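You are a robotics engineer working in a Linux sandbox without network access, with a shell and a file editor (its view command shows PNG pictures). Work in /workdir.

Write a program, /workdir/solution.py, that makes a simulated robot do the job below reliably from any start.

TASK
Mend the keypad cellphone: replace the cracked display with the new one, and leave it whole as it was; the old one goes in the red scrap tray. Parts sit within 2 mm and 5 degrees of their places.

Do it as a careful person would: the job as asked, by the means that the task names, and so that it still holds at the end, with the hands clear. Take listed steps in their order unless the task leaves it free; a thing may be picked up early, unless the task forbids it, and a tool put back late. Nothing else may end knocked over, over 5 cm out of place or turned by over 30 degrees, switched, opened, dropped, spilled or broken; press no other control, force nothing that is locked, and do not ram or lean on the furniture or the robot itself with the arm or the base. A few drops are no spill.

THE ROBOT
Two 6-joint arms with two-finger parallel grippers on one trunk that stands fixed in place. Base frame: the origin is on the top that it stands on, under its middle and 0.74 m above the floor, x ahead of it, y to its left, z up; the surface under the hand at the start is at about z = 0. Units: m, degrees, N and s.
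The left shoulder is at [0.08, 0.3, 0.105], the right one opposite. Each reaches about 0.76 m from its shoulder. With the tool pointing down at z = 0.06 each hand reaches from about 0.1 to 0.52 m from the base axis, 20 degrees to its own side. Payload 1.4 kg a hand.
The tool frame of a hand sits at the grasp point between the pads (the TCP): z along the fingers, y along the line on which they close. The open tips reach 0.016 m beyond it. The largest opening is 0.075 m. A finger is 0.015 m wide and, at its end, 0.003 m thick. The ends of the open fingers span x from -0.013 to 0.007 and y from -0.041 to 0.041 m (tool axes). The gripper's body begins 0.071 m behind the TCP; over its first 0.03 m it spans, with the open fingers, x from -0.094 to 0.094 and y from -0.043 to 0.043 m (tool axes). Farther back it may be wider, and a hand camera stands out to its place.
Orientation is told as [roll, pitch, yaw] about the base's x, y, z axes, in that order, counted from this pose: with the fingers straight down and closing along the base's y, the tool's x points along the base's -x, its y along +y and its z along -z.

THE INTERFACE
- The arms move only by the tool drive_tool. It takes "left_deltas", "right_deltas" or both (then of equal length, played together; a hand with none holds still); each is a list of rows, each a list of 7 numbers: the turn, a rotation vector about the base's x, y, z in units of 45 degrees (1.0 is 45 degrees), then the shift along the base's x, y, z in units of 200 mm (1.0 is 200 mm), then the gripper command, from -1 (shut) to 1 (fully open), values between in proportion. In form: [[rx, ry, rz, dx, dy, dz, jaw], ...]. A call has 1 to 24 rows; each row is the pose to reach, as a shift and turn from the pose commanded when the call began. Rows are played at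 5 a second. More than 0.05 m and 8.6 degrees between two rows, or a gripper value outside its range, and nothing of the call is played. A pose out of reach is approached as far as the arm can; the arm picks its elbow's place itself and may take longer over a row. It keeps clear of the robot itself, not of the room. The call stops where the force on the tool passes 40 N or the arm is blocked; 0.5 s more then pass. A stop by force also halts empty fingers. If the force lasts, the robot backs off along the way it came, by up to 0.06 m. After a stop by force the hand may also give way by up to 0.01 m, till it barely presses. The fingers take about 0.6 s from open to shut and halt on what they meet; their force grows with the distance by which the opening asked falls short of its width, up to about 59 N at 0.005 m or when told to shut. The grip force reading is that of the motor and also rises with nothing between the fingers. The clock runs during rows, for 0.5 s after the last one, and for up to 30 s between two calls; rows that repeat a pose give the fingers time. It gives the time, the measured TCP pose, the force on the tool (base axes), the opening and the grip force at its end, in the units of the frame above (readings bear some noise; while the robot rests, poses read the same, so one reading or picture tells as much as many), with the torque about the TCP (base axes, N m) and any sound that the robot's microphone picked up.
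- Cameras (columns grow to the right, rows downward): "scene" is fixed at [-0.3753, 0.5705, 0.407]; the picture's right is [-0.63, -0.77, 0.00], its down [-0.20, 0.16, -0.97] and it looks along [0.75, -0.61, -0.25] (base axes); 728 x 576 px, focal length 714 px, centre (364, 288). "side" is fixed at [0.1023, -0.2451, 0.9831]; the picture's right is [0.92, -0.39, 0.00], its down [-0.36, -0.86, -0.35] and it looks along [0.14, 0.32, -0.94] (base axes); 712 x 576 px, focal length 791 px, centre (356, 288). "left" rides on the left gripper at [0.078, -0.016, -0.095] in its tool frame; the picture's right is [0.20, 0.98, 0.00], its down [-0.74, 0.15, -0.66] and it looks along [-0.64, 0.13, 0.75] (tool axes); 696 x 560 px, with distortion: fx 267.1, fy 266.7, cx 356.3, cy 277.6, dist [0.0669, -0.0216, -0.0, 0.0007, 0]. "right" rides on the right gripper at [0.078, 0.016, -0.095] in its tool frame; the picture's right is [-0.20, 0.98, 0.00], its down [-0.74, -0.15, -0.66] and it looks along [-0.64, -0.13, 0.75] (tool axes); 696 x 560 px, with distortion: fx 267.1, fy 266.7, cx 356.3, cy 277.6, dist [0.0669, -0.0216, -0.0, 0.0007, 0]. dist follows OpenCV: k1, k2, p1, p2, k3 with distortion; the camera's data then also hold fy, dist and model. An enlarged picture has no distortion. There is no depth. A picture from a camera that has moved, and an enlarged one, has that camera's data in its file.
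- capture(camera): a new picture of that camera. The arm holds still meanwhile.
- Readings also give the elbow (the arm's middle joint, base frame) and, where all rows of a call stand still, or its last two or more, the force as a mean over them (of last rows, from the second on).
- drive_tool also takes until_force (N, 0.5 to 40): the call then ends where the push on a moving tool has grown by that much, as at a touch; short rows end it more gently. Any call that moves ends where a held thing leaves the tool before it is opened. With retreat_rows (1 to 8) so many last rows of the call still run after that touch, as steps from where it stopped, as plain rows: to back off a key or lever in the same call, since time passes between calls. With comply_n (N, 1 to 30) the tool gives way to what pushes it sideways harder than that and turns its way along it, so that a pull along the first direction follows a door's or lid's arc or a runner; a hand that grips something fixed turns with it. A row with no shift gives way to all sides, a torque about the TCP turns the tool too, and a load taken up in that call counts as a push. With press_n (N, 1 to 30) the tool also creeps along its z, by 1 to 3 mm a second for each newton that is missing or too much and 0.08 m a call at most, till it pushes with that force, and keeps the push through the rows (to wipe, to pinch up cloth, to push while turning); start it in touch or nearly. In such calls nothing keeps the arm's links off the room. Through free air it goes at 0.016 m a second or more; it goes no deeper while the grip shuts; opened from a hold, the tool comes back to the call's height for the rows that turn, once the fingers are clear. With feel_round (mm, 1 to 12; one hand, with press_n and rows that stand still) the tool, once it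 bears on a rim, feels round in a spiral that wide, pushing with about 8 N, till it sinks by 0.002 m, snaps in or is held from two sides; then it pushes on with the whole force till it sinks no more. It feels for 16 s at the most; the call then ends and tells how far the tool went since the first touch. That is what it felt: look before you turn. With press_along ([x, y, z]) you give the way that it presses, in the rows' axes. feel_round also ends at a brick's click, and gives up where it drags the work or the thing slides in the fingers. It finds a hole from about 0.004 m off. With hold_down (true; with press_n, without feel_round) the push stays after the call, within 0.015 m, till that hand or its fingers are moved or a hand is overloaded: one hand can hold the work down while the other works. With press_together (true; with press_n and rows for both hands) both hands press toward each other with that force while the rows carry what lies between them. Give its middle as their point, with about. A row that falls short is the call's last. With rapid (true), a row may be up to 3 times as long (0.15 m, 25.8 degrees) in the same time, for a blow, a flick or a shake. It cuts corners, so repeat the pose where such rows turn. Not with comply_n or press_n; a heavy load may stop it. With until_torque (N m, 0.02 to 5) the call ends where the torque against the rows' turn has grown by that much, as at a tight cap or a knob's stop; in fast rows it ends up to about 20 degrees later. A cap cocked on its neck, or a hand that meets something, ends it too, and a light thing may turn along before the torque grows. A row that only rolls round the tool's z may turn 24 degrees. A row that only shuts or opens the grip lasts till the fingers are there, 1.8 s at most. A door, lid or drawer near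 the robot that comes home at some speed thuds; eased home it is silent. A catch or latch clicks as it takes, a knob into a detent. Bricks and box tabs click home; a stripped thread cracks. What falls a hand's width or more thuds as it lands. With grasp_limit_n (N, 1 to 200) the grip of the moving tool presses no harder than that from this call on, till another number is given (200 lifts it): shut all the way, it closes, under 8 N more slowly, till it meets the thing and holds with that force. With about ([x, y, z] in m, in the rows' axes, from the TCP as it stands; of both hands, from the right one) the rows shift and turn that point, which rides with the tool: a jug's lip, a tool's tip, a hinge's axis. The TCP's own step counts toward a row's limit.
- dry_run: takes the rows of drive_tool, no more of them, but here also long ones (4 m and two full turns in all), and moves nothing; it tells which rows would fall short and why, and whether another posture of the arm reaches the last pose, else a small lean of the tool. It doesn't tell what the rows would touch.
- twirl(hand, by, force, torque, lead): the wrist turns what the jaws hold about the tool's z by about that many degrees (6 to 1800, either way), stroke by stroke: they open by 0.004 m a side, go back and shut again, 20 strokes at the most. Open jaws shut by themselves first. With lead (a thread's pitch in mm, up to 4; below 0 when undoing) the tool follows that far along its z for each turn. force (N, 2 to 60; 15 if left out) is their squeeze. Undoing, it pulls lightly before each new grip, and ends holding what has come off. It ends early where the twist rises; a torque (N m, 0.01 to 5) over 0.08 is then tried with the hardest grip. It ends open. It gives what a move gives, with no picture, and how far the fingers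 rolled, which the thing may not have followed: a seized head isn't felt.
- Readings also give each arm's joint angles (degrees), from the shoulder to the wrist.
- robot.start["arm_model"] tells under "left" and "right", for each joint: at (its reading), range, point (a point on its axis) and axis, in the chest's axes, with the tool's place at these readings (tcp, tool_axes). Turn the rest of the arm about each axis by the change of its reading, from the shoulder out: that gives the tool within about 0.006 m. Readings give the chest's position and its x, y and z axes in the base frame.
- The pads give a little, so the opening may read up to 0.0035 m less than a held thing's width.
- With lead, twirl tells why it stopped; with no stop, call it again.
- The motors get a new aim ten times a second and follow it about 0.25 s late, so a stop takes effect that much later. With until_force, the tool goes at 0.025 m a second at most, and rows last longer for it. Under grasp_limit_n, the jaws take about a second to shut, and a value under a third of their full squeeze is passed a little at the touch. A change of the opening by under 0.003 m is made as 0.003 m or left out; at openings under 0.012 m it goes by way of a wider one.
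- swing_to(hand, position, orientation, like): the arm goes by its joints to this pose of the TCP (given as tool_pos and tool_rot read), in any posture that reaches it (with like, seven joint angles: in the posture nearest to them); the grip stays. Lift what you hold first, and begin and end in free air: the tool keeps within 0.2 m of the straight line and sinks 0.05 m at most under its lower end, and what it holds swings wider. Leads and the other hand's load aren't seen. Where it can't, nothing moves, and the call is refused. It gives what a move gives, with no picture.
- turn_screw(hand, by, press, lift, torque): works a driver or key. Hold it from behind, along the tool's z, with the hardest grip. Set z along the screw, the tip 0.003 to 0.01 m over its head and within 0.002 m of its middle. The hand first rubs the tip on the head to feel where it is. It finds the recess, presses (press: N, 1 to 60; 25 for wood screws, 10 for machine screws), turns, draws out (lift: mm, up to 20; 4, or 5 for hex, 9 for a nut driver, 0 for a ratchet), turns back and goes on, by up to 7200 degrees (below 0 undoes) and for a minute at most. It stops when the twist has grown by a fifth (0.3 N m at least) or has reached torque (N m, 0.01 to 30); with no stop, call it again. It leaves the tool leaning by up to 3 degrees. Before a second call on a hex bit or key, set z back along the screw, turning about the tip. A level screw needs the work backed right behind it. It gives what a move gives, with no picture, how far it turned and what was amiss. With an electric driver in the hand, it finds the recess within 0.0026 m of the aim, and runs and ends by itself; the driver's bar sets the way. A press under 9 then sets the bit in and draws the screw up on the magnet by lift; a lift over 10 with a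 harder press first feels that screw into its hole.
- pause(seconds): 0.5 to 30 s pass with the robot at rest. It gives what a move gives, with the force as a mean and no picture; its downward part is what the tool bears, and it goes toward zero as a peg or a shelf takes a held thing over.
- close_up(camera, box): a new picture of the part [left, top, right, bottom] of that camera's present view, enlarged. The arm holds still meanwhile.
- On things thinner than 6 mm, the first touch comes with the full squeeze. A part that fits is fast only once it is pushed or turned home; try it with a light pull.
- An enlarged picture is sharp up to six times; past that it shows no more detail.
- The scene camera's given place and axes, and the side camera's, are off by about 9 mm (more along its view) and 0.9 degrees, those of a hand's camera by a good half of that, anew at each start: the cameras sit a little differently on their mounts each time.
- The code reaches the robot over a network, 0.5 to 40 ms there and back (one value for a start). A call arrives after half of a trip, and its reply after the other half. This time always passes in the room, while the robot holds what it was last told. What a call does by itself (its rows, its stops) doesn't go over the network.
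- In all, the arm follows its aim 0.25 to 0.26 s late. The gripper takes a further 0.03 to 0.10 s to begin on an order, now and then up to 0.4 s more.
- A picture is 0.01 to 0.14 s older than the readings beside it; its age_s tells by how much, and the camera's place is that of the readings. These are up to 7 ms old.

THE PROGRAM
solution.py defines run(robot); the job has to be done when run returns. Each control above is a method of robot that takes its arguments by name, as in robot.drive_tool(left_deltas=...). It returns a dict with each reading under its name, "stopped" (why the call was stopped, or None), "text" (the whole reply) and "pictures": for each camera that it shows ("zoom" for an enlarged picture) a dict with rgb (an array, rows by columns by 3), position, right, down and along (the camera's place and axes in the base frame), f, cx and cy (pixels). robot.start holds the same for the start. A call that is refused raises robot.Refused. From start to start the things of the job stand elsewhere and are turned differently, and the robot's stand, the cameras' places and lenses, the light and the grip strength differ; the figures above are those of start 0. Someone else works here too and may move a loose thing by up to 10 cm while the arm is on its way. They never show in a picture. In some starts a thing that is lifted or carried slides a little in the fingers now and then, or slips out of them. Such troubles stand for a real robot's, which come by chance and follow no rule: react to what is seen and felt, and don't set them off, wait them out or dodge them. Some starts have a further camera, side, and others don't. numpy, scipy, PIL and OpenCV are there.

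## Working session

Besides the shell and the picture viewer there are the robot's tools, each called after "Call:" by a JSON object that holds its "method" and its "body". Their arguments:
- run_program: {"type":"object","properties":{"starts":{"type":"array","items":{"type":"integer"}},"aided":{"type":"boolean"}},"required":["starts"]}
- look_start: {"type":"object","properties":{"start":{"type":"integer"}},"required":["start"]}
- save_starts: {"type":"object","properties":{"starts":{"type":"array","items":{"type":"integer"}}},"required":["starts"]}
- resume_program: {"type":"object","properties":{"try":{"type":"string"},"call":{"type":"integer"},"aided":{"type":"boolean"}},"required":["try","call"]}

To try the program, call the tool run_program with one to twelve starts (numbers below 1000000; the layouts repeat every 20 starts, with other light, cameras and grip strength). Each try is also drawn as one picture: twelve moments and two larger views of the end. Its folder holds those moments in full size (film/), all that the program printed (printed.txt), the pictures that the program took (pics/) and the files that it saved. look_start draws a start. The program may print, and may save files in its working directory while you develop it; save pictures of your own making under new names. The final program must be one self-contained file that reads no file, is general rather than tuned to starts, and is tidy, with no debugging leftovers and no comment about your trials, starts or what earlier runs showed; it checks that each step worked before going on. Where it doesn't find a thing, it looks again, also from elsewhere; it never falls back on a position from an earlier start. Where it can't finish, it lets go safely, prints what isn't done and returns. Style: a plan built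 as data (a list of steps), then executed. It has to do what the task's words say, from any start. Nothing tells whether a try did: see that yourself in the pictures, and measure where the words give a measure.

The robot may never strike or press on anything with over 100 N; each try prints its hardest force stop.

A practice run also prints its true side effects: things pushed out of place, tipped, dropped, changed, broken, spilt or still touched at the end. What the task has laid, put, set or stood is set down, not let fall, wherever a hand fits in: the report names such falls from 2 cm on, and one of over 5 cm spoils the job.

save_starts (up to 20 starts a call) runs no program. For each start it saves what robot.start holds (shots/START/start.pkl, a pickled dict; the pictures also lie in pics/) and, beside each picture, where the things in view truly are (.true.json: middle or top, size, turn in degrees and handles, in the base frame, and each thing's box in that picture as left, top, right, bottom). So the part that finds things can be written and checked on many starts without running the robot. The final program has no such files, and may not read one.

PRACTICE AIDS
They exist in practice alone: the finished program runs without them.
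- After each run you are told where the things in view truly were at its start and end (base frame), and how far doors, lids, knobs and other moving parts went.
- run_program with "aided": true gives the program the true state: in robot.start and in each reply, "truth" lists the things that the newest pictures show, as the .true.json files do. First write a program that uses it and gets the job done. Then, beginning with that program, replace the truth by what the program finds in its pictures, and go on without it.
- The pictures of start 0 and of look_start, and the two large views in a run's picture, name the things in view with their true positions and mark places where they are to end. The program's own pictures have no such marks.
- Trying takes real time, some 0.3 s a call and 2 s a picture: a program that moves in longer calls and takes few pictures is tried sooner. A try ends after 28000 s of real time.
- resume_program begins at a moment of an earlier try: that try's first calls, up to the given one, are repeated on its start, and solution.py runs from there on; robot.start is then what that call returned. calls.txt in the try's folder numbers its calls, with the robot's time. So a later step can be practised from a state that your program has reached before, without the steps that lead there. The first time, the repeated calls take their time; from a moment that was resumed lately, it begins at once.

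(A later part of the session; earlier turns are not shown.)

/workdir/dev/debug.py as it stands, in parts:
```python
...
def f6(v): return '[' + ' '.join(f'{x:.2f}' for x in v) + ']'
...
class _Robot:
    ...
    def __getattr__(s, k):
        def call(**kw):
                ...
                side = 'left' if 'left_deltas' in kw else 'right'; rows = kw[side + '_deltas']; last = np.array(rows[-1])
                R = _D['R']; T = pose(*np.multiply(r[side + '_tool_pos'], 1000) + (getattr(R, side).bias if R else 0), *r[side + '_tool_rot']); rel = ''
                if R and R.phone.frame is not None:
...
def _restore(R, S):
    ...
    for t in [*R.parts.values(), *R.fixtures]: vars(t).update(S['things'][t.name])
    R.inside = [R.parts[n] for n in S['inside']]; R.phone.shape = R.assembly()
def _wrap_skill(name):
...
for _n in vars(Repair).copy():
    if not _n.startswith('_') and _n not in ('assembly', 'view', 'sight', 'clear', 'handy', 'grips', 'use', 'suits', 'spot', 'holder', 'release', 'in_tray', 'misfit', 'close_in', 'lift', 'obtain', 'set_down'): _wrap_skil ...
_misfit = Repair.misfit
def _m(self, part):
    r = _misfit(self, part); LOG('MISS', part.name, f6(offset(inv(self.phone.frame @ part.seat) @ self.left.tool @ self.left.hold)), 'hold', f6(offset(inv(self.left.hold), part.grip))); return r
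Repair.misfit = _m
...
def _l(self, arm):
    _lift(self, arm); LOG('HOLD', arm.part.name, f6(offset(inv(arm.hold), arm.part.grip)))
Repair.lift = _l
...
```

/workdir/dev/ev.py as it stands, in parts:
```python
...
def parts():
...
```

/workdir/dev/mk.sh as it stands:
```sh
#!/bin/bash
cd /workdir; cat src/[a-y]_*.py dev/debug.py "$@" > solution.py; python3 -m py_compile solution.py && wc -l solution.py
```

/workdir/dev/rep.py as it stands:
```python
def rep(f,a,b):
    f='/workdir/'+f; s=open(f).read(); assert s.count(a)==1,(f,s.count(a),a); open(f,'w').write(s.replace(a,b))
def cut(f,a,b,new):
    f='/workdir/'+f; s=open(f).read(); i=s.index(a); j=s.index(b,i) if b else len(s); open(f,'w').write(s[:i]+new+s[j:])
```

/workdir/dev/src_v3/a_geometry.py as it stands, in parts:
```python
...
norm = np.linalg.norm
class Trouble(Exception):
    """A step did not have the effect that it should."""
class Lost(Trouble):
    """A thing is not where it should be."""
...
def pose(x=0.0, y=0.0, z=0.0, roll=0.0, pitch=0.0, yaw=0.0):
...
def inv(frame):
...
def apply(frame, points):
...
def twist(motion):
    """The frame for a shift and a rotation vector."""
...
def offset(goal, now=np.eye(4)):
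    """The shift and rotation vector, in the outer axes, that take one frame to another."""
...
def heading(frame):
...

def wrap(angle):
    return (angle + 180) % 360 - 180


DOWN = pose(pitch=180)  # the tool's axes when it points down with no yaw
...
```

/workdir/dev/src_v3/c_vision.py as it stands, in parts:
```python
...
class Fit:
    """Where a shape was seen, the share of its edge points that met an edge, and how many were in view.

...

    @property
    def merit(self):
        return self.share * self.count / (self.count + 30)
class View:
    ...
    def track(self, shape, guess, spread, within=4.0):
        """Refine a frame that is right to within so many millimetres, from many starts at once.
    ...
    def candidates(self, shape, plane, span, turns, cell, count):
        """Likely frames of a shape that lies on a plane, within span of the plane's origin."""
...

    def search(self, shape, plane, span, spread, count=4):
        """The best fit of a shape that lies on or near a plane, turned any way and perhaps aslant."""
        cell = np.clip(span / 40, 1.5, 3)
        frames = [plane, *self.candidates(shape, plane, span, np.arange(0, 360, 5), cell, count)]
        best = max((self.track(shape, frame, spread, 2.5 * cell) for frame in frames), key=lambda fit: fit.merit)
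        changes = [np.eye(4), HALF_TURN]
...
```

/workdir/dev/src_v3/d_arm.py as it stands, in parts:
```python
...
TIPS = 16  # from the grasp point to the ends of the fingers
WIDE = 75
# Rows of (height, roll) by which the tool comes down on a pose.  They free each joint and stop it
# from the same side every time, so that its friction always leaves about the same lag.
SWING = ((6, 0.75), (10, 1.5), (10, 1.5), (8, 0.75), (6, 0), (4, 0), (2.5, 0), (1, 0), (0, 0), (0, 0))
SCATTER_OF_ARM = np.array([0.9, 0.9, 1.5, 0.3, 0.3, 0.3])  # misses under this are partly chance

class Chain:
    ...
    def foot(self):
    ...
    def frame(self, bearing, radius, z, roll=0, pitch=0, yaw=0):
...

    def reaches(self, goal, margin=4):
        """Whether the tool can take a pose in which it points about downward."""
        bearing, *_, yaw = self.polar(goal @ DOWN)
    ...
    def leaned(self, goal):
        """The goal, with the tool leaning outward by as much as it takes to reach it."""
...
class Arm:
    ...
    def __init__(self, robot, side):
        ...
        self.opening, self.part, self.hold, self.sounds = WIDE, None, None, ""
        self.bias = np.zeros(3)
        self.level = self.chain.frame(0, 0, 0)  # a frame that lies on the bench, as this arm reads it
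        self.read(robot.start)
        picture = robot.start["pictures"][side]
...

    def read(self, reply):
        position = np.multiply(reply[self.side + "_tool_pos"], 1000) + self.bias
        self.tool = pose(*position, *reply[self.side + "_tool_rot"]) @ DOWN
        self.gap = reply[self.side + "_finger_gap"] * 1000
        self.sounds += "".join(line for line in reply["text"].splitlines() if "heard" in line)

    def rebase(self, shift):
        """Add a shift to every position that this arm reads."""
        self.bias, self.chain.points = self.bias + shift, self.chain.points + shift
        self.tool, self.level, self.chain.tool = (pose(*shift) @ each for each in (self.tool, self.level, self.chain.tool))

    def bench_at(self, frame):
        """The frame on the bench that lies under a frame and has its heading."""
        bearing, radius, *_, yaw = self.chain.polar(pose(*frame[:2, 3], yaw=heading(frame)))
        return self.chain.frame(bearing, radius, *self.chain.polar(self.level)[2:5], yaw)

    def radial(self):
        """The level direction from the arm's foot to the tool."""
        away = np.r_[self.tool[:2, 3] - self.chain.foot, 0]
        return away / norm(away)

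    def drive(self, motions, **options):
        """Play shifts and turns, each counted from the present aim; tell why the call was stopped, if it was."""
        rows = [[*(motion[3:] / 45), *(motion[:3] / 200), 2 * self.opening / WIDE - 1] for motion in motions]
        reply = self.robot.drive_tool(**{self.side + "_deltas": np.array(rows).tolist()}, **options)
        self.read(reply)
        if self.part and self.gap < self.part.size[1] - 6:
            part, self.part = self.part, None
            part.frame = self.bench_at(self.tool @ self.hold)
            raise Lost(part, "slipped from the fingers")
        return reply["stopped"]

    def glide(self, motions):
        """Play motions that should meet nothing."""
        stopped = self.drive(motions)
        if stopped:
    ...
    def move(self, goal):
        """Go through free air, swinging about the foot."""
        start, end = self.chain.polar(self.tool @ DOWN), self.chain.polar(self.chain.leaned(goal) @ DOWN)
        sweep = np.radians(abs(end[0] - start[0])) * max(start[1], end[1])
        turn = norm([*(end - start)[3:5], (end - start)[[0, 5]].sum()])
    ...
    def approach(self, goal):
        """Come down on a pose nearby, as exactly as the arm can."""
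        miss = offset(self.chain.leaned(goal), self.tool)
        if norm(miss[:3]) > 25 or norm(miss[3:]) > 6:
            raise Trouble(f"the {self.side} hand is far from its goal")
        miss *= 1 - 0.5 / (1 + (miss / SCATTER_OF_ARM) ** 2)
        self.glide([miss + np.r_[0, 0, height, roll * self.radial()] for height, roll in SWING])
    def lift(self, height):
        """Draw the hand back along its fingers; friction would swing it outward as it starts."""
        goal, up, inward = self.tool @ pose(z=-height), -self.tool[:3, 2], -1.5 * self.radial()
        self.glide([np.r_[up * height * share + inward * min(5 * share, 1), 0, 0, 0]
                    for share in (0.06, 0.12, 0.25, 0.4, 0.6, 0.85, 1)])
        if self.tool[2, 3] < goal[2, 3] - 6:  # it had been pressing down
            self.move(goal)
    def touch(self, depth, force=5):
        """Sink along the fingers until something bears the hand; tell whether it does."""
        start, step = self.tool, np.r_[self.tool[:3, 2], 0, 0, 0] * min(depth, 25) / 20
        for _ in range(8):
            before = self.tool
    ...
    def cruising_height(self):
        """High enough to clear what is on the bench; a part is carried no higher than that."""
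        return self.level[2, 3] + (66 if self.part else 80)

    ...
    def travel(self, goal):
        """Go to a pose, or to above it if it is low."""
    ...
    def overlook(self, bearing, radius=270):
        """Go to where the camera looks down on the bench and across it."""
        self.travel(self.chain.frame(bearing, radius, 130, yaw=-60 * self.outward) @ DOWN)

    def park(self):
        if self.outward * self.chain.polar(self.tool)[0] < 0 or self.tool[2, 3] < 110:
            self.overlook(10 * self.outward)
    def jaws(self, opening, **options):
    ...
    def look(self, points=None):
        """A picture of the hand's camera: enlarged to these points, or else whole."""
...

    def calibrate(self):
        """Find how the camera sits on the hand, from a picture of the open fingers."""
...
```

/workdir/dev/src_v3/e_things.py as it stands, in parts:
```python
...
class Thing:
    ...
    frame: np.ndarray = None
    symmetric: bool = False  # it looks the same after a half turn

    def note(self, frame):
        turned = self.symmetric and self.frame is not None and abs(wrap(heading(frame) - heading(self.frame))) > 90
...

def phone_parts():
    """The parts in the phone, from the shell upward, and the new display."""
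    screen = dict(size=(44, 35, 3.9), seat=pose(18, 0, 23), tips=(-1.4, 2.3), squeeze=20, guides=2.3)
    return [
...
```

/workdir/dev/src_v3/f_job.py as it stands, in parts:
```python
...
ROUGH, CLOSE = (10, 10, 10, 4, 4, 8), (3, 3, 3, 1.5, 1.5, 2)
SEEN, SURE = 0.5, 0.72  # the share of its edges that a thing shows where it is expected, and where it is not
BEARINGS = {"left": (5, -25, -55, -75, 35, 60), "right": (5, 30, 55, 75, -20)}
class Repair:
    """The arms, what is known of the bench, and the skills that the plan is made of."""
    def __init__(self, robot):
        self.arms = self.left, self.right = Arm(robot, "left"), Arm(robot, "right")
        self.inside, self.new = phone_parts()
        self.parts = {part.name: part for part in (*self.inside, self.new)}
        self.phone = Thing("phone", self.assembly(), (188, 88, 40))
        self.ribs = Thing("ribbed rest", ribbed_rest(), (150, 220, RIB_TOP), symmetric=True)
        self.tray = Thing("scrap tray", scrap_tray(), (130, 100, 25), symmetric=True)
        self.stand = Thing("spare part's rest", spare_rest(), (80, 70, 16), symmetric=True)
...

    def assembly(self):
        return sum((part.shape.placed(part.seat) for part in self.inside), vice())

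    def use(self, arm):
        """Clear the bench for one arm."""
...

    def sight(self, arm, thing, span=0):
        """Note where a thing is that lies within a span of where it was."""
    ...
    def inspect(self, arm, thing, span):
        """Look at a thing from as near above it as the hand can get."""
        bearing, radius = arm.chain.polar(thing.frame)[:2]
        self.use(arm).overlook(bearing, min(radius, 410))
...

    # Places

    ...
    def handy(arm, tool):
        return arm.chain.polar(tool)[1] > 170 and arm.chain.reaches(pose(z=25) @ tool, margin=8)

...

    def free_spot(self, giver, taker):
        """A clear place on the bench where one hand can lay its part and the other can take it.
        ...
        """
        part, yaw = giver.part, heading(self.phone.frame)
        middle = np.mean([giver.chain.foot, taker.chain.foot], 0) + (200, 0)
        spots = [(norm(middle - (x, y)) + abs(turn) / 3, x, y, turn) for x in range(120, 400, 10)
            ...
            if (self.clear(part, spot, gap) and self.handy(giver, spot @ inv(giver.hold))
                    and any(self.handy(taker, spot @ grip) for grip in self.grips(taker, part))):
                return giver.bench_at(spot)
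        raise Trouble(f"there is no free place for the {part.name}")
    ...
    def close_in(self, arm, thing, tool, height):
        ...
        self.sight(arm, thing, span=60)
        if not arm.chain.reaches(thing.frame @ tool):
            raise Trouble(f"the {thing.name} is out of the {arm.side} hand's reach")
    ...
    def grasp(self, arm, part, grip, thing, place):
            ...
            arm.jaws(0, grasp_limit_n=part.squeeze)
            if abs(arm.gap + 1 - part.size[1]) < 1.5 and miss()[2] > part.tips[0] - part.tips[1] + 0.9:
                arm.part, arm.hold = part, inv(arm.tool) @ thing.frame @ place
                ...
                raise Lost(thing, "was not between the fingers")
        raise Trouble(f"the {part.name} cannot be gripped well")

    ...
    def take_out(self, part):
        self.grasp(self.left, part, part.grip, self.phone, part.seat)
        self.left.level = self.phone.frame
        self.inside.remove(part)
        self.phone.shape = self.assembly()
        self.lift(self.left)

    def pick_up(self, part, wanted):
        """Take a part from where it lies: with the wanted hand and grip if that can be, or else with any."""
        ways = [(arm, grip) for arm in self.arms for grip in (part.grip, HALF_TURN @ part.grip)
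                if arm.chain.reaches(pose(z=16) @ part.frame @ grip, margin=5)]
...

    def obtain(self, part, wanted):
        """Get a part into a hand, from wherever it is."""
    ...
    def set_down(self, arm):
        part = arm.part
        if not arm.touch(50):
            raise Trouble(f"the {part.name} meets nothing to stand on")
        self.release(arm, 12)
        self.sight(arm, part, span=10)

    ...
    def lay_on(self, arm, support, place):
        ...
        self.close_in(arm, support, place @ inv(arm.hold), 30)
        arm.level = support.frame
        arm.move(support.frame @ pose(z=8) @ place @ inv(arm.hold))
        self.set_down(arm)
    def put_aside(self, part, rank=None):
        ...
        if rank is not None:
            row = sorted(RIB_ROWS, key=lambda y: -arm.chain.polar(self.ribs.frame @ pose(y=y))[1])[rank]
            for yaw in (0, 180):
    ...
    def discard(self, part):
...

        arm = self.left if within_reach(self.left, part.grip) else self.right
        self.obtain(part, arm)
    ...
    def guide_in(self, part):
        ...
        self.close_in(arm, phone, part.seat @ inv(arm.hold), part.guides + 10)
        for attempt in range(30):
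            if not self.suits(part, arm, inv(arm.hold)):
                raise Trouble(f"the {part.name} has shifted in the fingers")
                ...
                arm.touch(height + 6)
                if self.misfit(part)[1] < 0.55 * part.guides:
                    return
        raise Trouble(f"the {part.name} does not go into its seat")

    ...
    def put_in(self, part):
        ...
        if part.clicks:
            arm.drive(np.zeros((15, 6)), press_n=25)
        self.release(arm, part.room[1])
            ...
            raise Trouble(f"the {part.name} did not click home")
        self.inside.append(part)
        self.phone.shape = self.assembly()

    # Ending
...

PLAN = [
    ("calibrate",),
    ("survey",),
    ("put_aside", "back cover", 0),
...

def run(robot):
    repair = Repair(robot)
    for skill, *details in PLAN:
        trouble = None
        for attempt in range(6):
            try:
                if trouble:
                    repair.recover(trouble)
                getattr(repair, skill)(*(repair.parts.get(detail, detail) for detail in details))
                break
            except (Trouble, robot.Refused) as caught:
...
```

View /workdir/v/a.png

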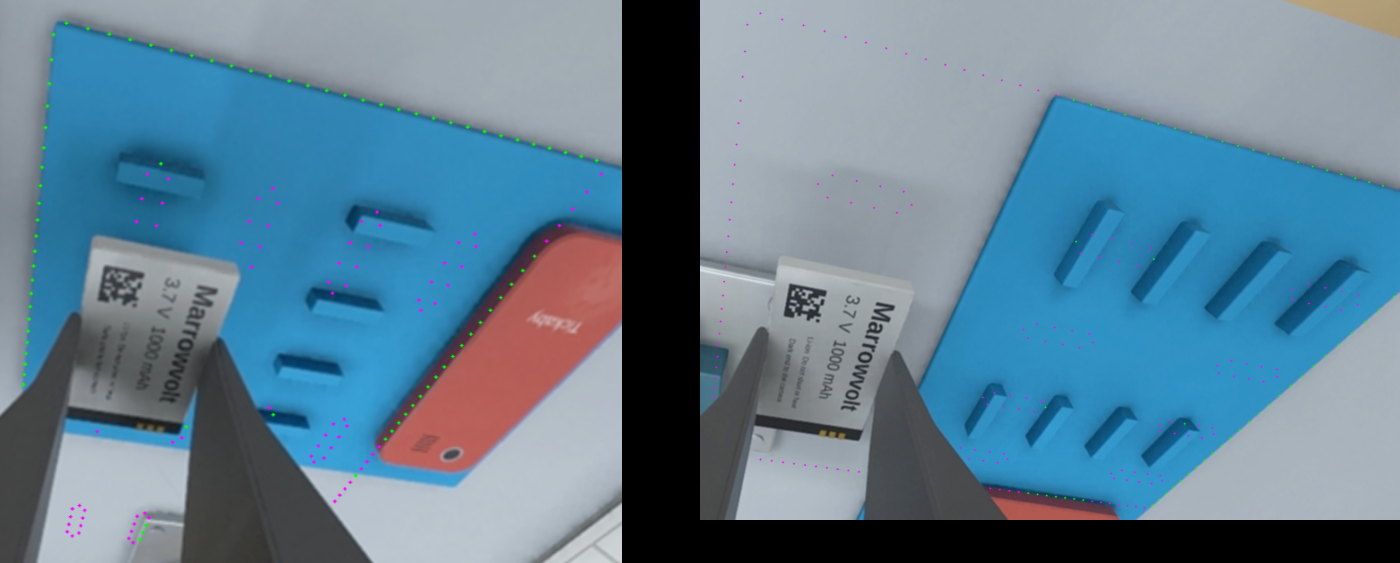

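```bash
cd /workdir; python3 - <<'EOF'
exec(open('dev/rep.py').read())
A='src/d_arm.py'
rep(A,'''SCATTER_OF_ARM = np.array([0.9, 0.9, 1.5, 0.3, 0.3, 0.3])  # misses under this are partly chance''','''PLAY = np.array([0.9, 0.9, 1.5, 0.3, 0.3, 0.3])  # misses under this are partly chance''')
rep(A,'SCATTER_OF_ARM) ** 2','PLAY) ** 2')
rep(A,'''    def reaches(self, goal, margin=4):
        """Whether the tool can take a pose in which it points about downward."""''','''    def tilted(self, frame, turn):
        """A frame turned in its place by a rotation vector whose axes swing with the arm."""
        axis = apply(pose(yaw=self.polar(frame)[0]), turn)
        return twist(np.r_[frame[:3, 3], axis]) @ pose(*-frame[:3, 3]) @ frame

    def reaches(self, goal, margin):
        """Whether the tool can take a pose in which it points about downward."""''')
cut(A,'        self.bias = np.zeros(3)\n','        self.read(robot.start)','        self.shift, self.tilt = np.zeros((2, 3))  # what has to be added to its readings\n')
cut(A,'    def read(self, reply):','    def drive(','''    def read(self, reply):
        self.reading = pose(*np.multiply(reply[self.side + "_tool_pos"], 1000), *reply[self.side + "_tool_rot"]) @ DOWN
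        self.gap = reply[self.side + "_finger_gap"] * 1000
        self.sounds += "".join(line for line in reply["text"].splitlines() if "heard" in line)

    def corrected(self, reading):
        return pose(*self.shift) @ self.chain.tilted(reading, self.tilt)

    def as_read(self, frame):
        return self.chain.tilted(pose(*-self.shift) @ frame, -self.tilt)

    @property
    def tool(self):
        return self.corrected(self.reading)

    def level(self, frame):
        """Correct the readings by the frame of a thing that stands on the bench, and return it corrected."""
        seen = inv(self.tool) @ frame
        turn = np.degrees(np.cross(frame[:3, 2], (0, 0, 1)))
        self.tilt = self.tilt + apply(pose(yaw=-self.polar(self.tool)[0]), turn)
        self.shift = self.shift - (0, 0, (self.tool @ seen)[2, 3])
        return self.tool @ seen

    def polar(self, frame):
        """The bearing and the radius of a frame about the arm's foot."""
        return self.chain.polar(self.as_read(frame))[:2]

    def reaches(self, goal, margin=4):
        return self.chain.reaches(self.as_read(goal), margin)

    def radial(self):
        """The level direction from the arm's foot to the tool."""
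        return pose(yaw=self.polar(self.tool)[0])[:3, 0]

''')
rep(A,'part.frame = self.bench_at(self.tool @ self.hold)','part.frame = on_bench(self.tool @ self.hold)')
rep(A,'''        start, end = self.chain.polar(self.tool @ DOWN), self.chain.polar(self.chain.leaned(goal) @ DOWN)
''','''        start, end = (self.chain.polar(frame @ DOWN) for frame in (self.reading, self.chain.leaned(self.as_read(goal))))
''')
rep(A,'miss = offset(self.chain.leaned(goal), self.tool)','miss = offset(self.chain.leaned(self.as_read(goal)), self.reading)')
rep(A,'''        """Draw the hand back along its fingers; friction would swing it outward as it starts."""
        goal, up, inward = self.tool @ pose(z=-height), -self.tool[:3, 2], -1.5 * self.radial()
        self.glide([np.r_[up * height * share + inward * min(5 * share, 1), 0, 0, 0]
''','''        """Raise the hand straight up; friction would swing it outward as it starts."""
        goal, inward = pose(z=height) @ self.tool, -1.5 * self.radial()
        self.glide([UP * height * share + np.r_[inward * min(5 * share, 1), 0, 0, 0]
''')
rep(A,'''        """Sink along the fingers until something bears the hand; tell whether it does."""
        start, step = self.tool, np.r_[self.tool[:3, 2], 0, 0, 0] * min(depth, 25) / 20
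''','''        """Sink until something bears the hand; tell whether it does."""
        start, step = self.tool, -UP * min(depth, 25) / 20
''')
rep(A,'return self.level[2, 3] + (66 if self.part else 80)','return 66 if self.part else 80')
rep(A,'self.travel(self.chain.frame(bearing, radius, 130, yaw=-60 * self.outward) @ DOWN)','self.travel(self.corrected(self.chain.frame(bearing, radius, 130, yaw=-60 * self.outward) @ DOWN))')
rep(A,'if self.outward * self.chain.polar(self.tool)[0] < 0 or','if self.outward * self.polar(self.tool)[0] < 0 or')
rep(A,'WIDE = 75\n','WIDE = 75\nUP = np.array([0, 0, 1, 0, 0, 0])\n')
rep('src/a_geometry.py','''def wrap(angle):''','''def on_bench(frame):
    return pose(*frame[:2, 3], yaw=heading(frame))


def wrap(angle):''')

V='src/c_vision.py'
rep(V,'''    def search(self, shape, plane, span, spread, count=4):
        """The best fit of a shape that lies on or near a plane, turned any way and perhaps aslant."""
        cell = np.clip(span / 40, 1.5, 3)
        frames = [plane, *self.candidates(shape, plane, span, np.arange(0, 360, 5), cell, count)]
''','''    def search(self, shape, plane, span, spread, turn=180, count=4):
        """The best fit of a shape that lies near a plane's origin: within a span and a turn of it, perhaps aslant."""
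        cell = np.clip(span / 40, 1.5, 3)
        frames = [plane, *self.candidates(shape, plane, span, np.arange(-turn, turn, 5), cell, count)]
''')

E='src/e_things.py'
rep(E,'''    symmetric: bool = False  # it looks the same after a half turn
''','''    symmetric: bool = False  # it looks the same after a half turn
    sure: float = 0.72  # the share of its edges by which it is known from afar
''')
cut(E,'    @property\n    def grip(self):','\n\ndef phone_parts','''    def grip(self, turn=0, lean=0):
        """The tool's frame in the part's; it is high, because the hand sinks a little as it shuts."""
        return pose(z=self.tips[1] - 0.9, pitch=lean, yaw=turn) @ pose(z=TIPS) @ DOWN

    def grips(self):
        """Every grip, the upright ones first; the others gain some reach."""
        return [self.grip(turn, lean) for lean in (0, 4, -4, 8, -8, 12, -12) for turn in (0, 180)]
''')

J='src/f_job.py'
rep(J,'''SEEN, SURE = 0.5, 0.72  # the share of its edges that a thing shows where it is expected, and where it is not''','''SEEN = 0.5  # the share of its edges by which a thing is known where it is expected''')
rep(J,'(188, 88, 40))','(188, 88, 40), sure=0.6)')
cut(J,'    def sight(self, arm, thing, span=0):','    def calibrate(self):','''    def note(self, arm, thing, fit):
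        """Keep where a thing was seen; a fixture also shows the arm where the bench is."""
        thing.note(arm.level(fit.frame) if thing in self.fixtures and fit.share > thing.sure else fit.frame)

    def sight(self, arm, thing, span=0):
        """Note where a thing is that lies within a span of where it was."""
        view = self.view(arm, thing, span + 5)
        if span:
            fit = view.search(thing.shape, thing.frame, span, ROUGH, turn=15 if thing in self.fixtures else 180)
        else:
            fit = view.track(thing.shape, thing.frame, CLOSE)
        if fit.share < SEEN or fit.count < 20:
            raise Lost(thing)
        self.note(arm, thing, fit)

    def spot(self, arm, thing):
        """The best fit of a thing in a whole picture, checked in an enlarged one."""
        whole, bench = arm.look(), on_bench(arm.tool @ DOWN)
        heights = (0,) if thing in self.fixtures else (0, 14, 28)
        fit = max((whole.search(thing.shape, bench @ pose(z=z), 200, ROUGH) for z in heights), key=lambda fit: fit.merit)
        if fit.share > 0.25:
            fit = arm.look(apply(fit.frame, cuboid(thing.size, 20))).search(thing.shape, fit.frame, 15, ROUGH)
        return fit if -35 < fit.frame[2, 3] < 60 and fit.frame[2, 2] > 0.87 and fit.count > 40 else Fit(None, 0, 0)

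    def find(self, thing, arms, first=()):
        """Look for a thing from one viewpoint after another, until it shows itself clearly."""
        sightings = []
        for arm, bearing in (*first, *((arm, bearing) for arm in arms for bearing in BEARINGS[arm.side])):
            self.use(arm).overlook(bearing)
            sightings.append((arm, self.spot(arm, thing)))
            if sightings[-1][1].share > thing.sure:
                break
        arm, fit = max(sightings, key=lambda sighting: sighting[1].share)
        if fit.share < thing.sure - 0.08:
            raise Trouble(f"the {thing.name} is not found")
        self.note(arm, thing, fit)

    def find_again(self, thing):
        """Look for a thing around where it was, and then over the whole bench."""
        near = min(self.arms, key=lambda arm: norm(arm.tool[:2, 3] - thing.frame[:2, 3]))
        bearings = near.polar(thing.frame)[0] + np.array([0, -25, 25])
        self.find(thing, self.arms, [(near, bearing) for bearing in bearings if near.outward * bearing > -80])

''')
cut(J,'        bearing, radius = arm.chain.polar(thing.frame)[:2]','    # Places','''        bearing, radius = arm.polar(thing.frame)
        self.use(arm).overlook(bearing, min(radius, 410))
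        self.sight(arm, thing, span)

    def survey(self):
        """Find the fixtures, and bring the arms' readings into line at one that both can see."""
        left, right = self.arms
        self.find(self.tray, [right])
        self.find(self.stand, [right])
        self.inspect(right, self.stand, span=40)
        as_right_reads = self.stand.frame[:3, 3]
        self.find(self.ribs, [left])
        self.find(self.phone, [left], first=[(left, -25)])
        self.inspect(left, self.stand, span=80)
        shift = self.stand.frame[:3, 3] - as_right_reads
        right.shift, self.tray.frame = right.shift + shift, pose(*shift) @ self.tray.frame
        self.new.frame = self.stand.frame @ pose(z=PEDESTAL_TOP)
        with contextlib.suppress(Lost):  # if it is gone, it is looked for when it is needed
            self.sight(left, self.new, span=20)

''')
cut(J,'        return arm.chain.polar(tool)[1] > 170','    def free_spot','''        return arm.polar(tool)[1] > 170 and arm.reaches(pose(z=25) @ tool, margin=8)

    def suits(self, part, arm, grip, headroom=6):
        """Whether a hand can work with a grip; the left must reach the seat, its camera over the keypad end."""
        misses = [offset(grip @ pose(z=TIPS), part.grip(turn) @ pose(z=TIPS))
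                  for turn in ((0,) if arm is self.left else (0, 180))]
        return (any((abs(miss) < (6, 4, 4, 6, 16, 6)).all() for miss in misses)
                and (arm is self.right or arm.reaches(pose(z=headroom) @ self.phone.frame @ part.seat @ grip)))

    def good_grips(self, part, arm):
        grips = [grip for grip in part.grips() if self.suits(part, arm, grip, headroom=20)]
        if not grips:
            raise Trouble("the phone is out of reach")
        return grips

''')
rep(J,'''        part, yaw = giver.part, heading(self.phone.frame)
''','''        part, yaw, grips = giver.part, heading(self.phone.frame), self.good_grips(giver.part, taker)[:2]
''')
rep(J,'''for grip in self.grips(taker, part))):
                return giver.bench_at(spot)''','''for grip in grips)):
                return spot''')
rep(J,'if not arm.chain.reaches(thing.frame @ tool):','if not arm.reaches(thing.frame @ tool):')
rep(J,'''        self.grasp(self.left, part, part.grip, self.phone, part.seat)
        self.left.level = self.phone.frame
''','''        self.grasp(self.left, part, self.good_grips(part, self.left)[0], self.phone, part.seat)
''')
cut(J,'        ways = [(arm, grip) for arm in self.arms for grip in (part.grip','    def obtain','''        ways = [(wanted, grip) for grip in self.good_grips(part, wanted)]
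        ways += [(arm, grip) for grip in part.grips() for arm in sorted(self.arms, key=lambda arm: arm.polar(part.frame)[1])]
        for arm, grip in ways:
            if arm.reaches(pose(z=16) @ part.frame @ grip, margin=5):
                self.grasp(arm, part, grip, part, np.eye(4))
                return self.lift(arm)
        raise Trouble(f"the {part.name} lies out of reach")

''')
rep(J,'''        self.release(arm, 12)
''','''        arm.glide([2 * UP] * 2)  # the fingers would drag what they press on
        self.release(arm, 12)
''')
rep(J,'''        arm.level = support.frame
''','')
rep(J,'-arm.chain.polar(self.ribs.frame @ pose(y=y))[1]','-arm.polar(self.ribs.frame @ pose(y=y))[1]')
rep(J,'within_reach(self.left, part.grip) else','within_reach(self.left, part.grip()) else')
rep(J,'''        for attempt in range(30):
            if not self.suits''','''        touches = 0
        for attempt in range(30):
            if not self.suits''')
rep(J,'''                if self.misfit(part)[1] < 0.55 * part.guides:
                    return
''','''                if self.misfit(part)[1] < (0.55 + 0.08 * touches) * part.guides:  # the fingers may bear first
                    return
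                touches += 1
''')
rep(J,'press_n=25)','press_n=25, press_along=[0, 0, -1])')
D='dev/debug.py'
rep(D,"T = pose(*np.multiply(r[side + '_tool_pos'], 1000) + (getattr(R, side).bias if R else 0), *r[side + '_tool_rot']); rel = ''","T = pose(*np.multiply(r[side + '_tool_pos'], 1000), *r[side + '_tool_rot']); T = getattr(R, side).corrected(T) if R else T; rel = ''")
rep(D,"offset(inv(self.left.hold), part.grip))","offset(inv(self.left.hold), part.grip()))")
rep(D,"arm.part.grip)))","arm.part.grip())), 'tilt', f6(arm.tilt), 'shift', f6(arm.shift))")
rep(D,"'handy', 'grips',","'handy', 'good_grips', 'note',")
EOF
grep -n "chain\.\|\.level\|bench_at\|SURE" src/f_job.py; dev/mk.sh
```

```text
52:        thing.note(arm.level(fit.frame) if thing in self.fixtures and fit.share > thing.sure else fit.frame)
153:        middle = np.mean([giver.chain.foot, taker.chain.foot], 0) + (200, 0)
1263 solution.py
```

```bash
cd /workdir; python3 - <<'EOF'
exec(open('dev/rep.py').read())
J='src/f_job.py'
rep(J,'self.find(self.phone, [left], first=[(left, -25)])','self.find(self.phone, [left])')
rep('src/d_arm.py','''        self.glide([UP * height * share''','''        self.drive([UP * height * share''')
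rep('src/d_arm.py','# it had been pressing down','# it was stopped, or had been pressing down')
cut(J,'        self.inside, self.new = phone_parts()','        self.ribs = Thing','''        inside, self.new = phone_parts()
        self.parts = {part.name: part for part in (*inside, self.new)}
        self.phone = Thing("phone", vice(), (188, 88, 40), sure=0.6)
        self.assemble(inside)
''')
cut(J,'    def assembly(self):','    def use(self','''    def assemble(self, parts):
        """Keep which parts are in the phone, and what it looks like with them."""
        self.inside = parts
        self.phone.shape = sum((part.shape.placed(part.seat) for part in parts), vice())

''')
cut(J,'''            if abs(arm.gap + 1 - part.size[1]) < 1.5''','''        raise Trouble(f"the {part.name} cannot be gripped well")''','''            good = abs(arm.gap + 1 - part.size[1]) < 1.5 and miss()[2] > part.tips[0] - part.tips[1] + 0.9
            empty = arm.gap < part.size[1] - 6
            if good or empty:
                part.frame = thing.frame @ place
                self.assemble([other for other in self.inside if other is not part])
            if good:
                arm.part, arm.hold = part, inv(arm.tool) @ part.frame
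                return
            arm.jaws(opening)
            if empty:
                raise Lost(part, "was not between the fingers")
''')
rep(J,'''        self.inside.remove(part)
        self.phone.shape = self.assembly()
''','')
rep(J,'''        self.inside.append(part)
        self.phone.shape = self.assembly()
''','''        self.assemble([*self.inside, part])
''')
rep(J,'arm.touch(50)','arm.touch(70)')
rep(J,'''        self.arms = self.left''','''        self.troubles = Trouble, robot.Refused
        self.arms = self.left''')
cut(J,'\n\nPLAN = [','PLAN = [','''
    def carry_out(self, skill, *details):
        """Do a step, starting it afresh when something goes wrong; give the last trouble if it stays undone."""
        trouble = None
        for _ in range(7):
            try:
                if trouble:
                    self.recover(trouble)
                getattr(self, skill)(*(self.parts.get(detail, detail) for detail in details))
                return None
            except self.troubles as caught:
                trouble = caught
        return trouble

    def give_up(self):
        """Put down what is held, on a free place or else where it is, and get the hands clear."""
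        for arm in self.arms:
            for put_down in (functools.partial(self.lay, taker=arm), self.set_down):
                with contextlib.suppress(*self.troubles):
                    if arm.part:
                        put_down(arm)
        with contextlib.suppress(*self.troubles):
            self.withdraw()


''')
cut(J,'def run(robot):',None,'''def run(robot):
    repair = Repair(robot)
    for done, step in enumerate(PLAN):
        trouble = repair.carry_out(*step)
        if trouble:
            repair.give_up()
            print(f"Stopped: {trouble}. Not done:", ", ".join(" ".join(rest[:2]) for rest in PLAN[done:]))
            return
    print("The new display is in, the phone is whole again, and the cracked display lies in the scrap tray.")
''')
D='dev/debug.py'
rep(D,"('assembly', 'view'","('assemble', 'carry_out', 'view'")
rep(D,"R.inside = [R.parts[n] for n in S['inside']]; R.phone.shape = R.assembly()","R.assemble([R.parts[n] for n in S['inside']])")
EOF
dev/mk.sh; sed -n 1,30p dev/places.py
```

```text
1283 solution.py
exec(open('/workdir/dev/new.py').read())
class Rb: pass
rng=np.random.default_rng(int(sys.argv[1])); amp=float(sys.argv[2])
for k in range(20):
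    S=pickle.load(open(f'shots/{k}/start.pkl','rb')); rb=Rb(); rb.start=S; R=Repair(rb); tr={}
    for f in glob.glob(f'shots/{k}/pics/*.true.json'):
        J=json.load(open(f)); J=J if isinstance(J,list) else J.get('things',J)
        for t in J:
            if 'centre' in t: tr[t['name']]=t
    e=rng.uniform(-amp,amp,2)
    def fr(n,z=0): t=tr[n]; return pose(*(np.array(t['centre'][:2])*1000+e),z,yaw=t['yaw'])
    ph=fr('red back cover'); R.phone.frame=ph
    R.ribs.frame=pose(-5,225)@ph; R.tray.frame=pose(60,-230)@ph; R.stand.frame=fr('spare part rest'); R.new.frame=fr('spare part rest',12)
    out=f'{k:2d} {ph[:2,3].round()}'; L,Rr=R.arms; t0=time.time()
    def hold(arm,p): arm.part=p; arm.hold=inv(p.grip)
    def lay(arm,taker,p):
        global out
        hold(arm,p)
        try: p.frame=R.free_spot(arm,taker); out+=f' | {p.name[:4]} {p.frame[:2,3].round()}@{heading(p.frame):.0f} r{arm.chain.polar(p.frame)[1]:.0f}/{taker.chain.polar(p.frame)[1]:.0f}'
        except Trouble as x: out+=f' | {p.name} NONE!!!'
        arm.part=None
    for n,rank in (('back cover',0),('battery',2),('chassis',None),('board',1)):
        p=R.parts[n]; R.inside.remove(p); ok=False
        if rank is not None:
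            row=sorted(RIB_ROWS,key=lambda y:-L.chain.polar(R.ribs.frame@pose(y=y))[1])[rank]
            for yaw in (0,180):
                pl=R.ribs.frame@pose(0,row,12-p.hollow,yaw=yaw)
                if R.handy(L,pl@p.grip): p.frame=pl; ok=True; out+=f' {n[:3]}:{yaw}'; break
        if not ok: lay(L,L,p)
    p=R.parts['cracked display']; R.inside.remove(p)
```

Call:
{"method": "run_program", "body": {"starts": [2,11,17,3,5,7], "aided": true}}

```text
start 2: the program ran to its end; ended at 538 s after 353 calls; force stops 0; side effects: none; picture: runs/019_start2/film.png
truly, at the start (base frame, m): new display middle [0.167, -0.149, 0.014], turned -127.0 degrees; grey chassis middle [0.355, 0.01, 0.031], turned -90.0 degrees; red back cover middle [0.355, 0.01, 0.035], turned -90.0 degrees; scrap top [0.415, -0.22, 0.004], turned -90.0 degrees; red scrap tray middle [0.415, -0.22, 0.013], turned -90.0 degrees; ribbed parts rest middle [0.35, 0.235, 0.006], turned -90.0 degrees; leaflet middle [0.579, 0.1, 0.133], turned -91.0 degrees; spare part rest middle [0.167, -0.149, 0.006], turned -127.0 degrees
truly, at the end (base frame, m): new display middle [0.355, -0.008, 0.025], turned -90.0 degrees; grey chassis middle [0.355, 0.01, 0.031], turned -90.0 degrees; red back cover middle [0.355, 0.01, 0.035], turned -89.0 degrees; cracked display middle [0.418, -0.22, 0.006], turned -90.0 degrees; scrap top [0.415, -0.22, 0.004], turned -90.0 degrees; ribbed parts rest middle [0.35, 0.235, 0.006], turned -90.0 degrees; red scrap tray middle [0.415, -0.22, 0.013], turned -90.0 degrees; spare part rest middle [0.167, -0.149, 0.006], turned -127.0 degrees; leaflet middle [0.579, 0.1, 0.133], turned -91.0 degrees
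The new display is in, the phone is whole again, and the cracked display lies in the scrap tray.
calls 353 t 537.8 cpu 46

start 11: the program ran to its end; ended at 685 s after 424 calls; force stops 0; side effects: none; picture: runs/019_start11/film.png
truly, at the start (base frame, m): new display middle [0.285, -0.15, 0.014], turned -76.0 degrees; grey chassis middle [0.355, 0.01, 0.031], turned -90.0 degrees; red back cover middle [0.355, 0.01, 0.035], turned -90.0 degrees; scrap top [0.415, -0.22, 0.004], turned -90.0 degrees; red scrap tray middle [0.415, -0.22, 0.013], turned -90.0 degrees; ribbed parts rest middle [0.35, 0.235, 0.006], turned -90.0 degrees; spare part rest middle [0.285, -0.15, 0.006], turned -76.0 degrees; leaflet middle [0.606, 0.131, 0.133], turned -98.0 degrees
truly, at the end (base frame, m): new display middle [0.355, -0.008, 0.025], turned -90.0 degrees; long green board middle [0.356, 0.01, 0.029], turned -90.0 degrees; white battery middle [0.355, 0.007, 0.034], turned -90.0 degrees; grey chassis middle [0.355, 0.01, 0.031], turned -90.0 degrees; red back cover middle [0.355, 0.01, 0.035], turned -90.0 degrees; cracked display middle [0.416, -0.219, 0.006], turned 89.0 degrees; scrap top [0.415, -0.22, 0.004], turned -90.0 degrees; ribbed parts rest middle [0.35, 0.235, 0.006], turned -90.0 degrees; red scrap tray middle [0.415, -0.22, 0.013], turned -90.0 degrees; spare part rest middle [0.285, -0.15, 0.006], turned -76.0 degrees; leaflet middle [0.606, 0.131, 0.133], turned -98.0 degrees
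298 put_in chassis !! the chassis slipped from the fingers
The new display is in, the phone is whole again, and the cracked display lies in the scrap tray.
calls 424 t 685.3 cpu 53

start 17: the program ran to its end; ended at 595 s after 375 calls; force stops 0; side effects: none; picture: runs/019_start17/film.png
truly, at the start (base frame, m): new display middle [0.189, -0.057, 0.014], turned -116.0 degrees; grey chassis middle [0.305, 0.06, 0.031], turned -90.0 degrees; red back cover middle [0.305, 0.06, 0.035], turned -90.0 degrees; scrap top [0.365, -0.17, 0.004], turned -90.0 degrees; ribbed parts rest middle [0.3, 0.285, 0.006], turned -90.0 degrees; red scrap tray middle [0.365, -0.17, 0.013], turned -90.0 degrees; leaflet middle [0.57, 0.009, 0.133], turned -92.0 degrees; spare part rest middle [0.189, -0.057, 0.006], turned -116.0 degrees
truly, at the end (base frame, m): new display middle [0.305, 0.042, 0.025], turned -90.0 degrees; grey chassis middle [0.305, 0.06, 0.031], turned -90.0 degrees; red back cover middle [0.305, 0.06, 0.035], turned -90.0 degrees; cracked display middle [0.367, -0.17, 0.006], turned 90.0 degrees; scrap top [0.365, -0.17, 0.004], turned -90.0 degrees; ribbed parts rest middle [0.3, 0.285, 0.006], turned -90.0 degrees; red scrap tray middle [0.365, -0.17, 0.013], turned -90.0 degrees; spare part rest middle [0.189, -0.057, 0.006], turned -116.0 degrees; leaflet middle [0.57, 0.009, 0.133], turned -92.0 degrees
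The new display is in, the phone is whole again, and the cracked display lies in the scrap tray.
calls 375 t 594.6 cpu 47

start 3: the program ran to its end; ended at 543 s after 378 calls; force stops 0; side effects: none; picture: runs/019_start3/film.png
truly, at the start (base frame, m): new display middle [0.175, 0.039, 0.014], turned -109.0 degrees; grey chassis middle [0.355, 0.16, 0.031], turned -90.0 degrees; red back cover middle [0.355, 0.16, 0.035], turned -90.0 degrees; scrap top [0.415, -0.07, 0.004], turned -90.0 degrees; ribbed parts rest middle [0.35, 0.385, 0.006], turned -90.0 degrees; red scrap tray middle [0.415, -0.07, 0.013], turned -90.0 degrees; leaflet middle [0.627, 0.099, 0.133], turned -101.0 degrees; spare part rest middle [0.175, 0.039, 0.006], turned -109.0 degrees
truly, at the end (base frame, m): new display middle [0.355, 0.142, 0.025], turned -90.0 degrees; grey chassis middle [0.355, 0.16, 0.031], turned -90.0 degrees; red back cover middle [0.355, 0.16, 0.035], turned -90.0 degrees; cracked display middle [0.416, -0.068, 0.006], turned -90.0 degrees; scrap top [0.415, -0.07, 0.004], turned -90.0 degrees; ribbed parts rest middle [0.35, 0.385, 0.006], turned -90.0 degrees; red scrap tray middle [0.415, -0.07, 0.013], turned -90.0 degrees; spare part rest middle [0.176, 0.039, 0.006], turned -109.0 degrees; leaflet middle [0.627, 0.099, 0.133], turned -101.0 degrees
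The new display is in, the phone is whole again, and the cracked display lies in the scrap tray.
calls 378 t 542.8 cpu 45

start 5: the program ran to its end; ended at 584 s after 385 calls; force stops 0; side effects: none; picture: runs/019_start5/film.png
truly, at the start (base frame, m): new display middle [0.183, -0.111, 0.014], turned -90.0 degrees; grey chassis middle [0.355, 0.01, 0.031], turned -90.0 degrees; red back cover middle [0.355, 0.01, 0.035], turned -90.0 degrees; scrap top [0.415, -0.22, 0.004], turned -90.0 degrees; ribbed parts rest middle [0.35, 0.235, 0.006], turned -90.0 degrees; red scrap tray middle [0.415, -0.22, 0.013], turned -90.0 degrees; spare part rest middle [0.183, -0.111, 0.006], turned -90.0 degrees; leaflet middle [0.594, 0.021, 0.133], turned -95.0 degrees
truly, at the end (base frame, m): new display middle [0.355, -0.008, 0.025], turned -91.0 degrees; grey chassis middle [0.355, 0.01, 0.031], turned -90.0 degrees; red back cover middle [0.355, 0.01, 0.035], turned -90.0 degrees; cracked display middle [0.416, -0.221, 0.006], turned -90.0 degrees; scrap top [0.415, -0.22, 0.004], turned -90.0 degrees; ribbed parts rest middle [0.35, 0.235, 0.006], turned -90.0 degrees; red scrap tray middle [0.415, -0.22, 0.013], turned -90.0 degrees; spare part rest middle [0.183, -0.111, 0.006], turned -90.0 degrees; leaflet middle [0.594, 0.021, 0.133], turned -95.0 degrees
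The new display is in, the phone is whole again, and the cracked display lies in the scrap tray.
calls 385 t 583.9 cpu 50

start 7: the program ran to its end; ended at 579 s after 365 calls; force stops 0; side effects: none; picture: runs/019_start7/film.png
truly, at the start (base frame, m): new display middle [0.203, -0.103, 0.014], turned -60.0 degrees; grey chassis middle [0.355, 0.06, 0.031], turned -90.0 degrees; red back cover middle [0.355, 0.06, 0.035], turned -90.0 degrees; scrap top [0.415, -0.17, 0.004], turned -90.0 degrees; ribbed parts rest middle [0.35, 0.285, 0.006], turned -90.0 degrees; red scrap tray middle [0.415, -0.17, 0.013], turned -90.0 degrees; spare part rest middle [0.203, -0.103, 0.006], turned -60.0 degrees; leaflet middle [0.648, 0.113, 0.133], turned -92.0 degrees
truly, at the end (base frame, m): new display middle [0.355, 0.042, 0.025], turned -90.0 degrees; grey chassis middle [0.355, 0.06, 0.031], turned -90.0 degrees; red back cover middle [0.355, 0.06, 0.035], turned -90.0 degrees; cracked display middle [0.42, -0.172, 0.006], turned -90.0 degrees; scrap top [0.415, -0.17, 0.004], turned -90.0 degrees; ribbed parts rest middle [0.35, 0.285, 0.006], turned -90.0 degrees; red scrap tray middle [0.415, -0.17, 0.013], turned -90.0 degrees; spare part rest middle [0.203, -0.103, 0.006], turned -60.0 degrees; leaflet middle [0.648, 0.113, 0.133], turned -92.0 degrees
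The new display is in, the phone is whole again, and the cracked display lies in the scrap tray.
calls 365 t 578.6 cpu 46
```

```bash
cd /workdir; cat > dev/digest.py <<'EOF'
#!/usr/bin/env python3
import sys,re,glob,numpy as np
names={'new display':'new display','board':'long green board','chassis':'grey chassis','battery':'white battery','back cover':'red back cover'}
for d in sorted(sum((glob.glob(f'/workdir/runs/{a}_start*') for a in sys.argv[1:]),[]),key=lambda s:(s.split('_start')[0],int(s.split('start')[1]))):
    L=open(d+'/log.txt').read().split('\n'); g=[]; gi=[]; cur=None; seat=[]; tr=[]; step=''; minsh={}; first={}; last={}; tilt={}; F=0
    for l in L:
        w=l.split()
        if len(w)<2: continue
        if w[1]=='==': step=' '.join(w[2:-1])
        if w[1]=='--':
            if w[2]=='grasp': g.append(0); cur=g
            elif w[2]=='guide_in': gi.append([0,0]); cur=gi
            else: cur=None
        if w[1]=='HOLD': cur=None; m=re.search(r'tilt \[(\S+) (\S+)',l); tilt=m and np.hypot(float(m[1]),float(m[2]))
        if w[1] in 'lr' and w[2].startswith('10x') and cur is g and 'grasp_limit' not in l: g[-1]+=1
        if w[1] in 'lr' and w[2].startswith('10x') and cur is gi: gi[-1][0]+=1
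        if w[1]=='MISS' and cur is gi: gi[-1][1]+=1
        if w[1]=='SEATED': v=np.array(re.search(r'\[(.*)\]',l)[1].split(),float); seat.append(f"{np.hypot(*v[:2]):.1f}/{v[2]:.1f}"+('' if 'True' in l else '!'))
        if w[1]=='!!': tr.append(f"{w[0]}:{l.split('(',1)[1][5:-2]}")
        if w[1] in('track','search') and step not in('survey','recover','calibrate'):
            m=re.search(r'q\d+ (.*) ([\d.]+)/(\d+) moved',l); k=m[1].split()[0][:4]; minsh[k]=min(minsh.get(k,1),float(m[2]))
        if w[1]=='truth':
            for n,t in names.items():
                m=re.search(t+r' \[(.*?)\] (\S+) (\S+?)(;|$)',l)
                if m and step=='put_in '+n: last[n]=(np.array(m[1].split(','),float),float(m[2]),m[3])
            m=re.search(r'red back cover \[(.*?)\]',l)
            if m and 'ph' not in first: first['ph']=np.array(m[1].split(','),float)*[1,1,0]
    bad=[]
    for n,want in (('new display',(0,-18,25)),('board',(0,0,28.5)),('chassis',(0,0,30.7)),('battery',(0,-2.5,34)),('back cover',(0,0,35))):
        if n in last and 'ph' in first:
            e=last[n][0]-first['ph']-want
            if abs(e).max()>0.8 or abs(last[n][1]+90)>1.1 or last[n][2] not in('0','0.0'): bad.append(f"{n}{e.round(1).tolist()}{last[n][1:]}")
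        elif 'ph' in first: bad.append(n+' unseen')
    print(d.split('/')[-1][4:].replace('start',''),f"tilt {tilt:.0f}" if tilt else '','grasp',*g,'| guide',*[f"{a}+{b-a}" for a,b in gi],'| seat',*seat,'| low',*[f"{k}{v*100:.0f}" for k,v in minsh.items() if v<0.68],'|',*bad,*tr)
EOF
python3 dev/digest.py 019
```

```text
2 tilt 8 grasp 3 7 2 5 3 2 3 3 2 2 3 | guide 1+1 4+1 3+1 2+1 1+1 | seat 0.7/-0.6 0.5/-0.1 0.1/-0.7 0.6/-0.2 0.3/-1.0 | low ribb59 |
3 tilt 1 grasp 3 2 3 2 3 4 5 3 2 3 3 | guide 5+1 4+1 4+1 5+1 4+1 | seat 0.4/-0.3 0.5/-0.1 0.1/-0.1 0.1/0.3 0.1/0.1 | low ribb60 | board[1.0, 0.0, 0.5](-90.0, '0')
5 tilt 4 grasp 3 6 4 2 5 3 5 2 2 3 2 | guide 4+2 8+2 2+1 3+1 3+1 | seat 0.4/0.8 0.1/-0.1 0.1/-0.2 0.5/0.6 0.1/-0.1 | low ribb59 |
7 tilt 2 grasp 3 3 3 4 4 2 4 4 3 3 2 | guide 3+1 2+1 2+1 2+1 2+1 | seat 0.6/-0.5 0.4/0.1 0.1/-0.1 0.4/0.5 0.0/-0.0 | low | board[1.0, 0.0, 0.5](-90.0, '0')
11 tilt 2 grasp 4 2 4 4 4 2 8 3 3 3 2 2 | guide 4+0 3+1 0+0 4+2 8+1 4+2 | seat 0.8/-0.6 0.4/0.2 0.1/-0.0 0.2/0.4 0.0/-0.0 | low | 298:chassis slipped from the fingers
17 tilt 3 grasp 2 3 4 4 3 3 3 3 3 3 2 | guide 5+0 3+1 3+1 4+1 5+1 | seat 0.2/0.1 0.7/-0.0 0.0/-0.1 0.3/0.4 0.1/-0.0 | low | board[1.0, -1.0, 0.5](-90.0, '0')
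```

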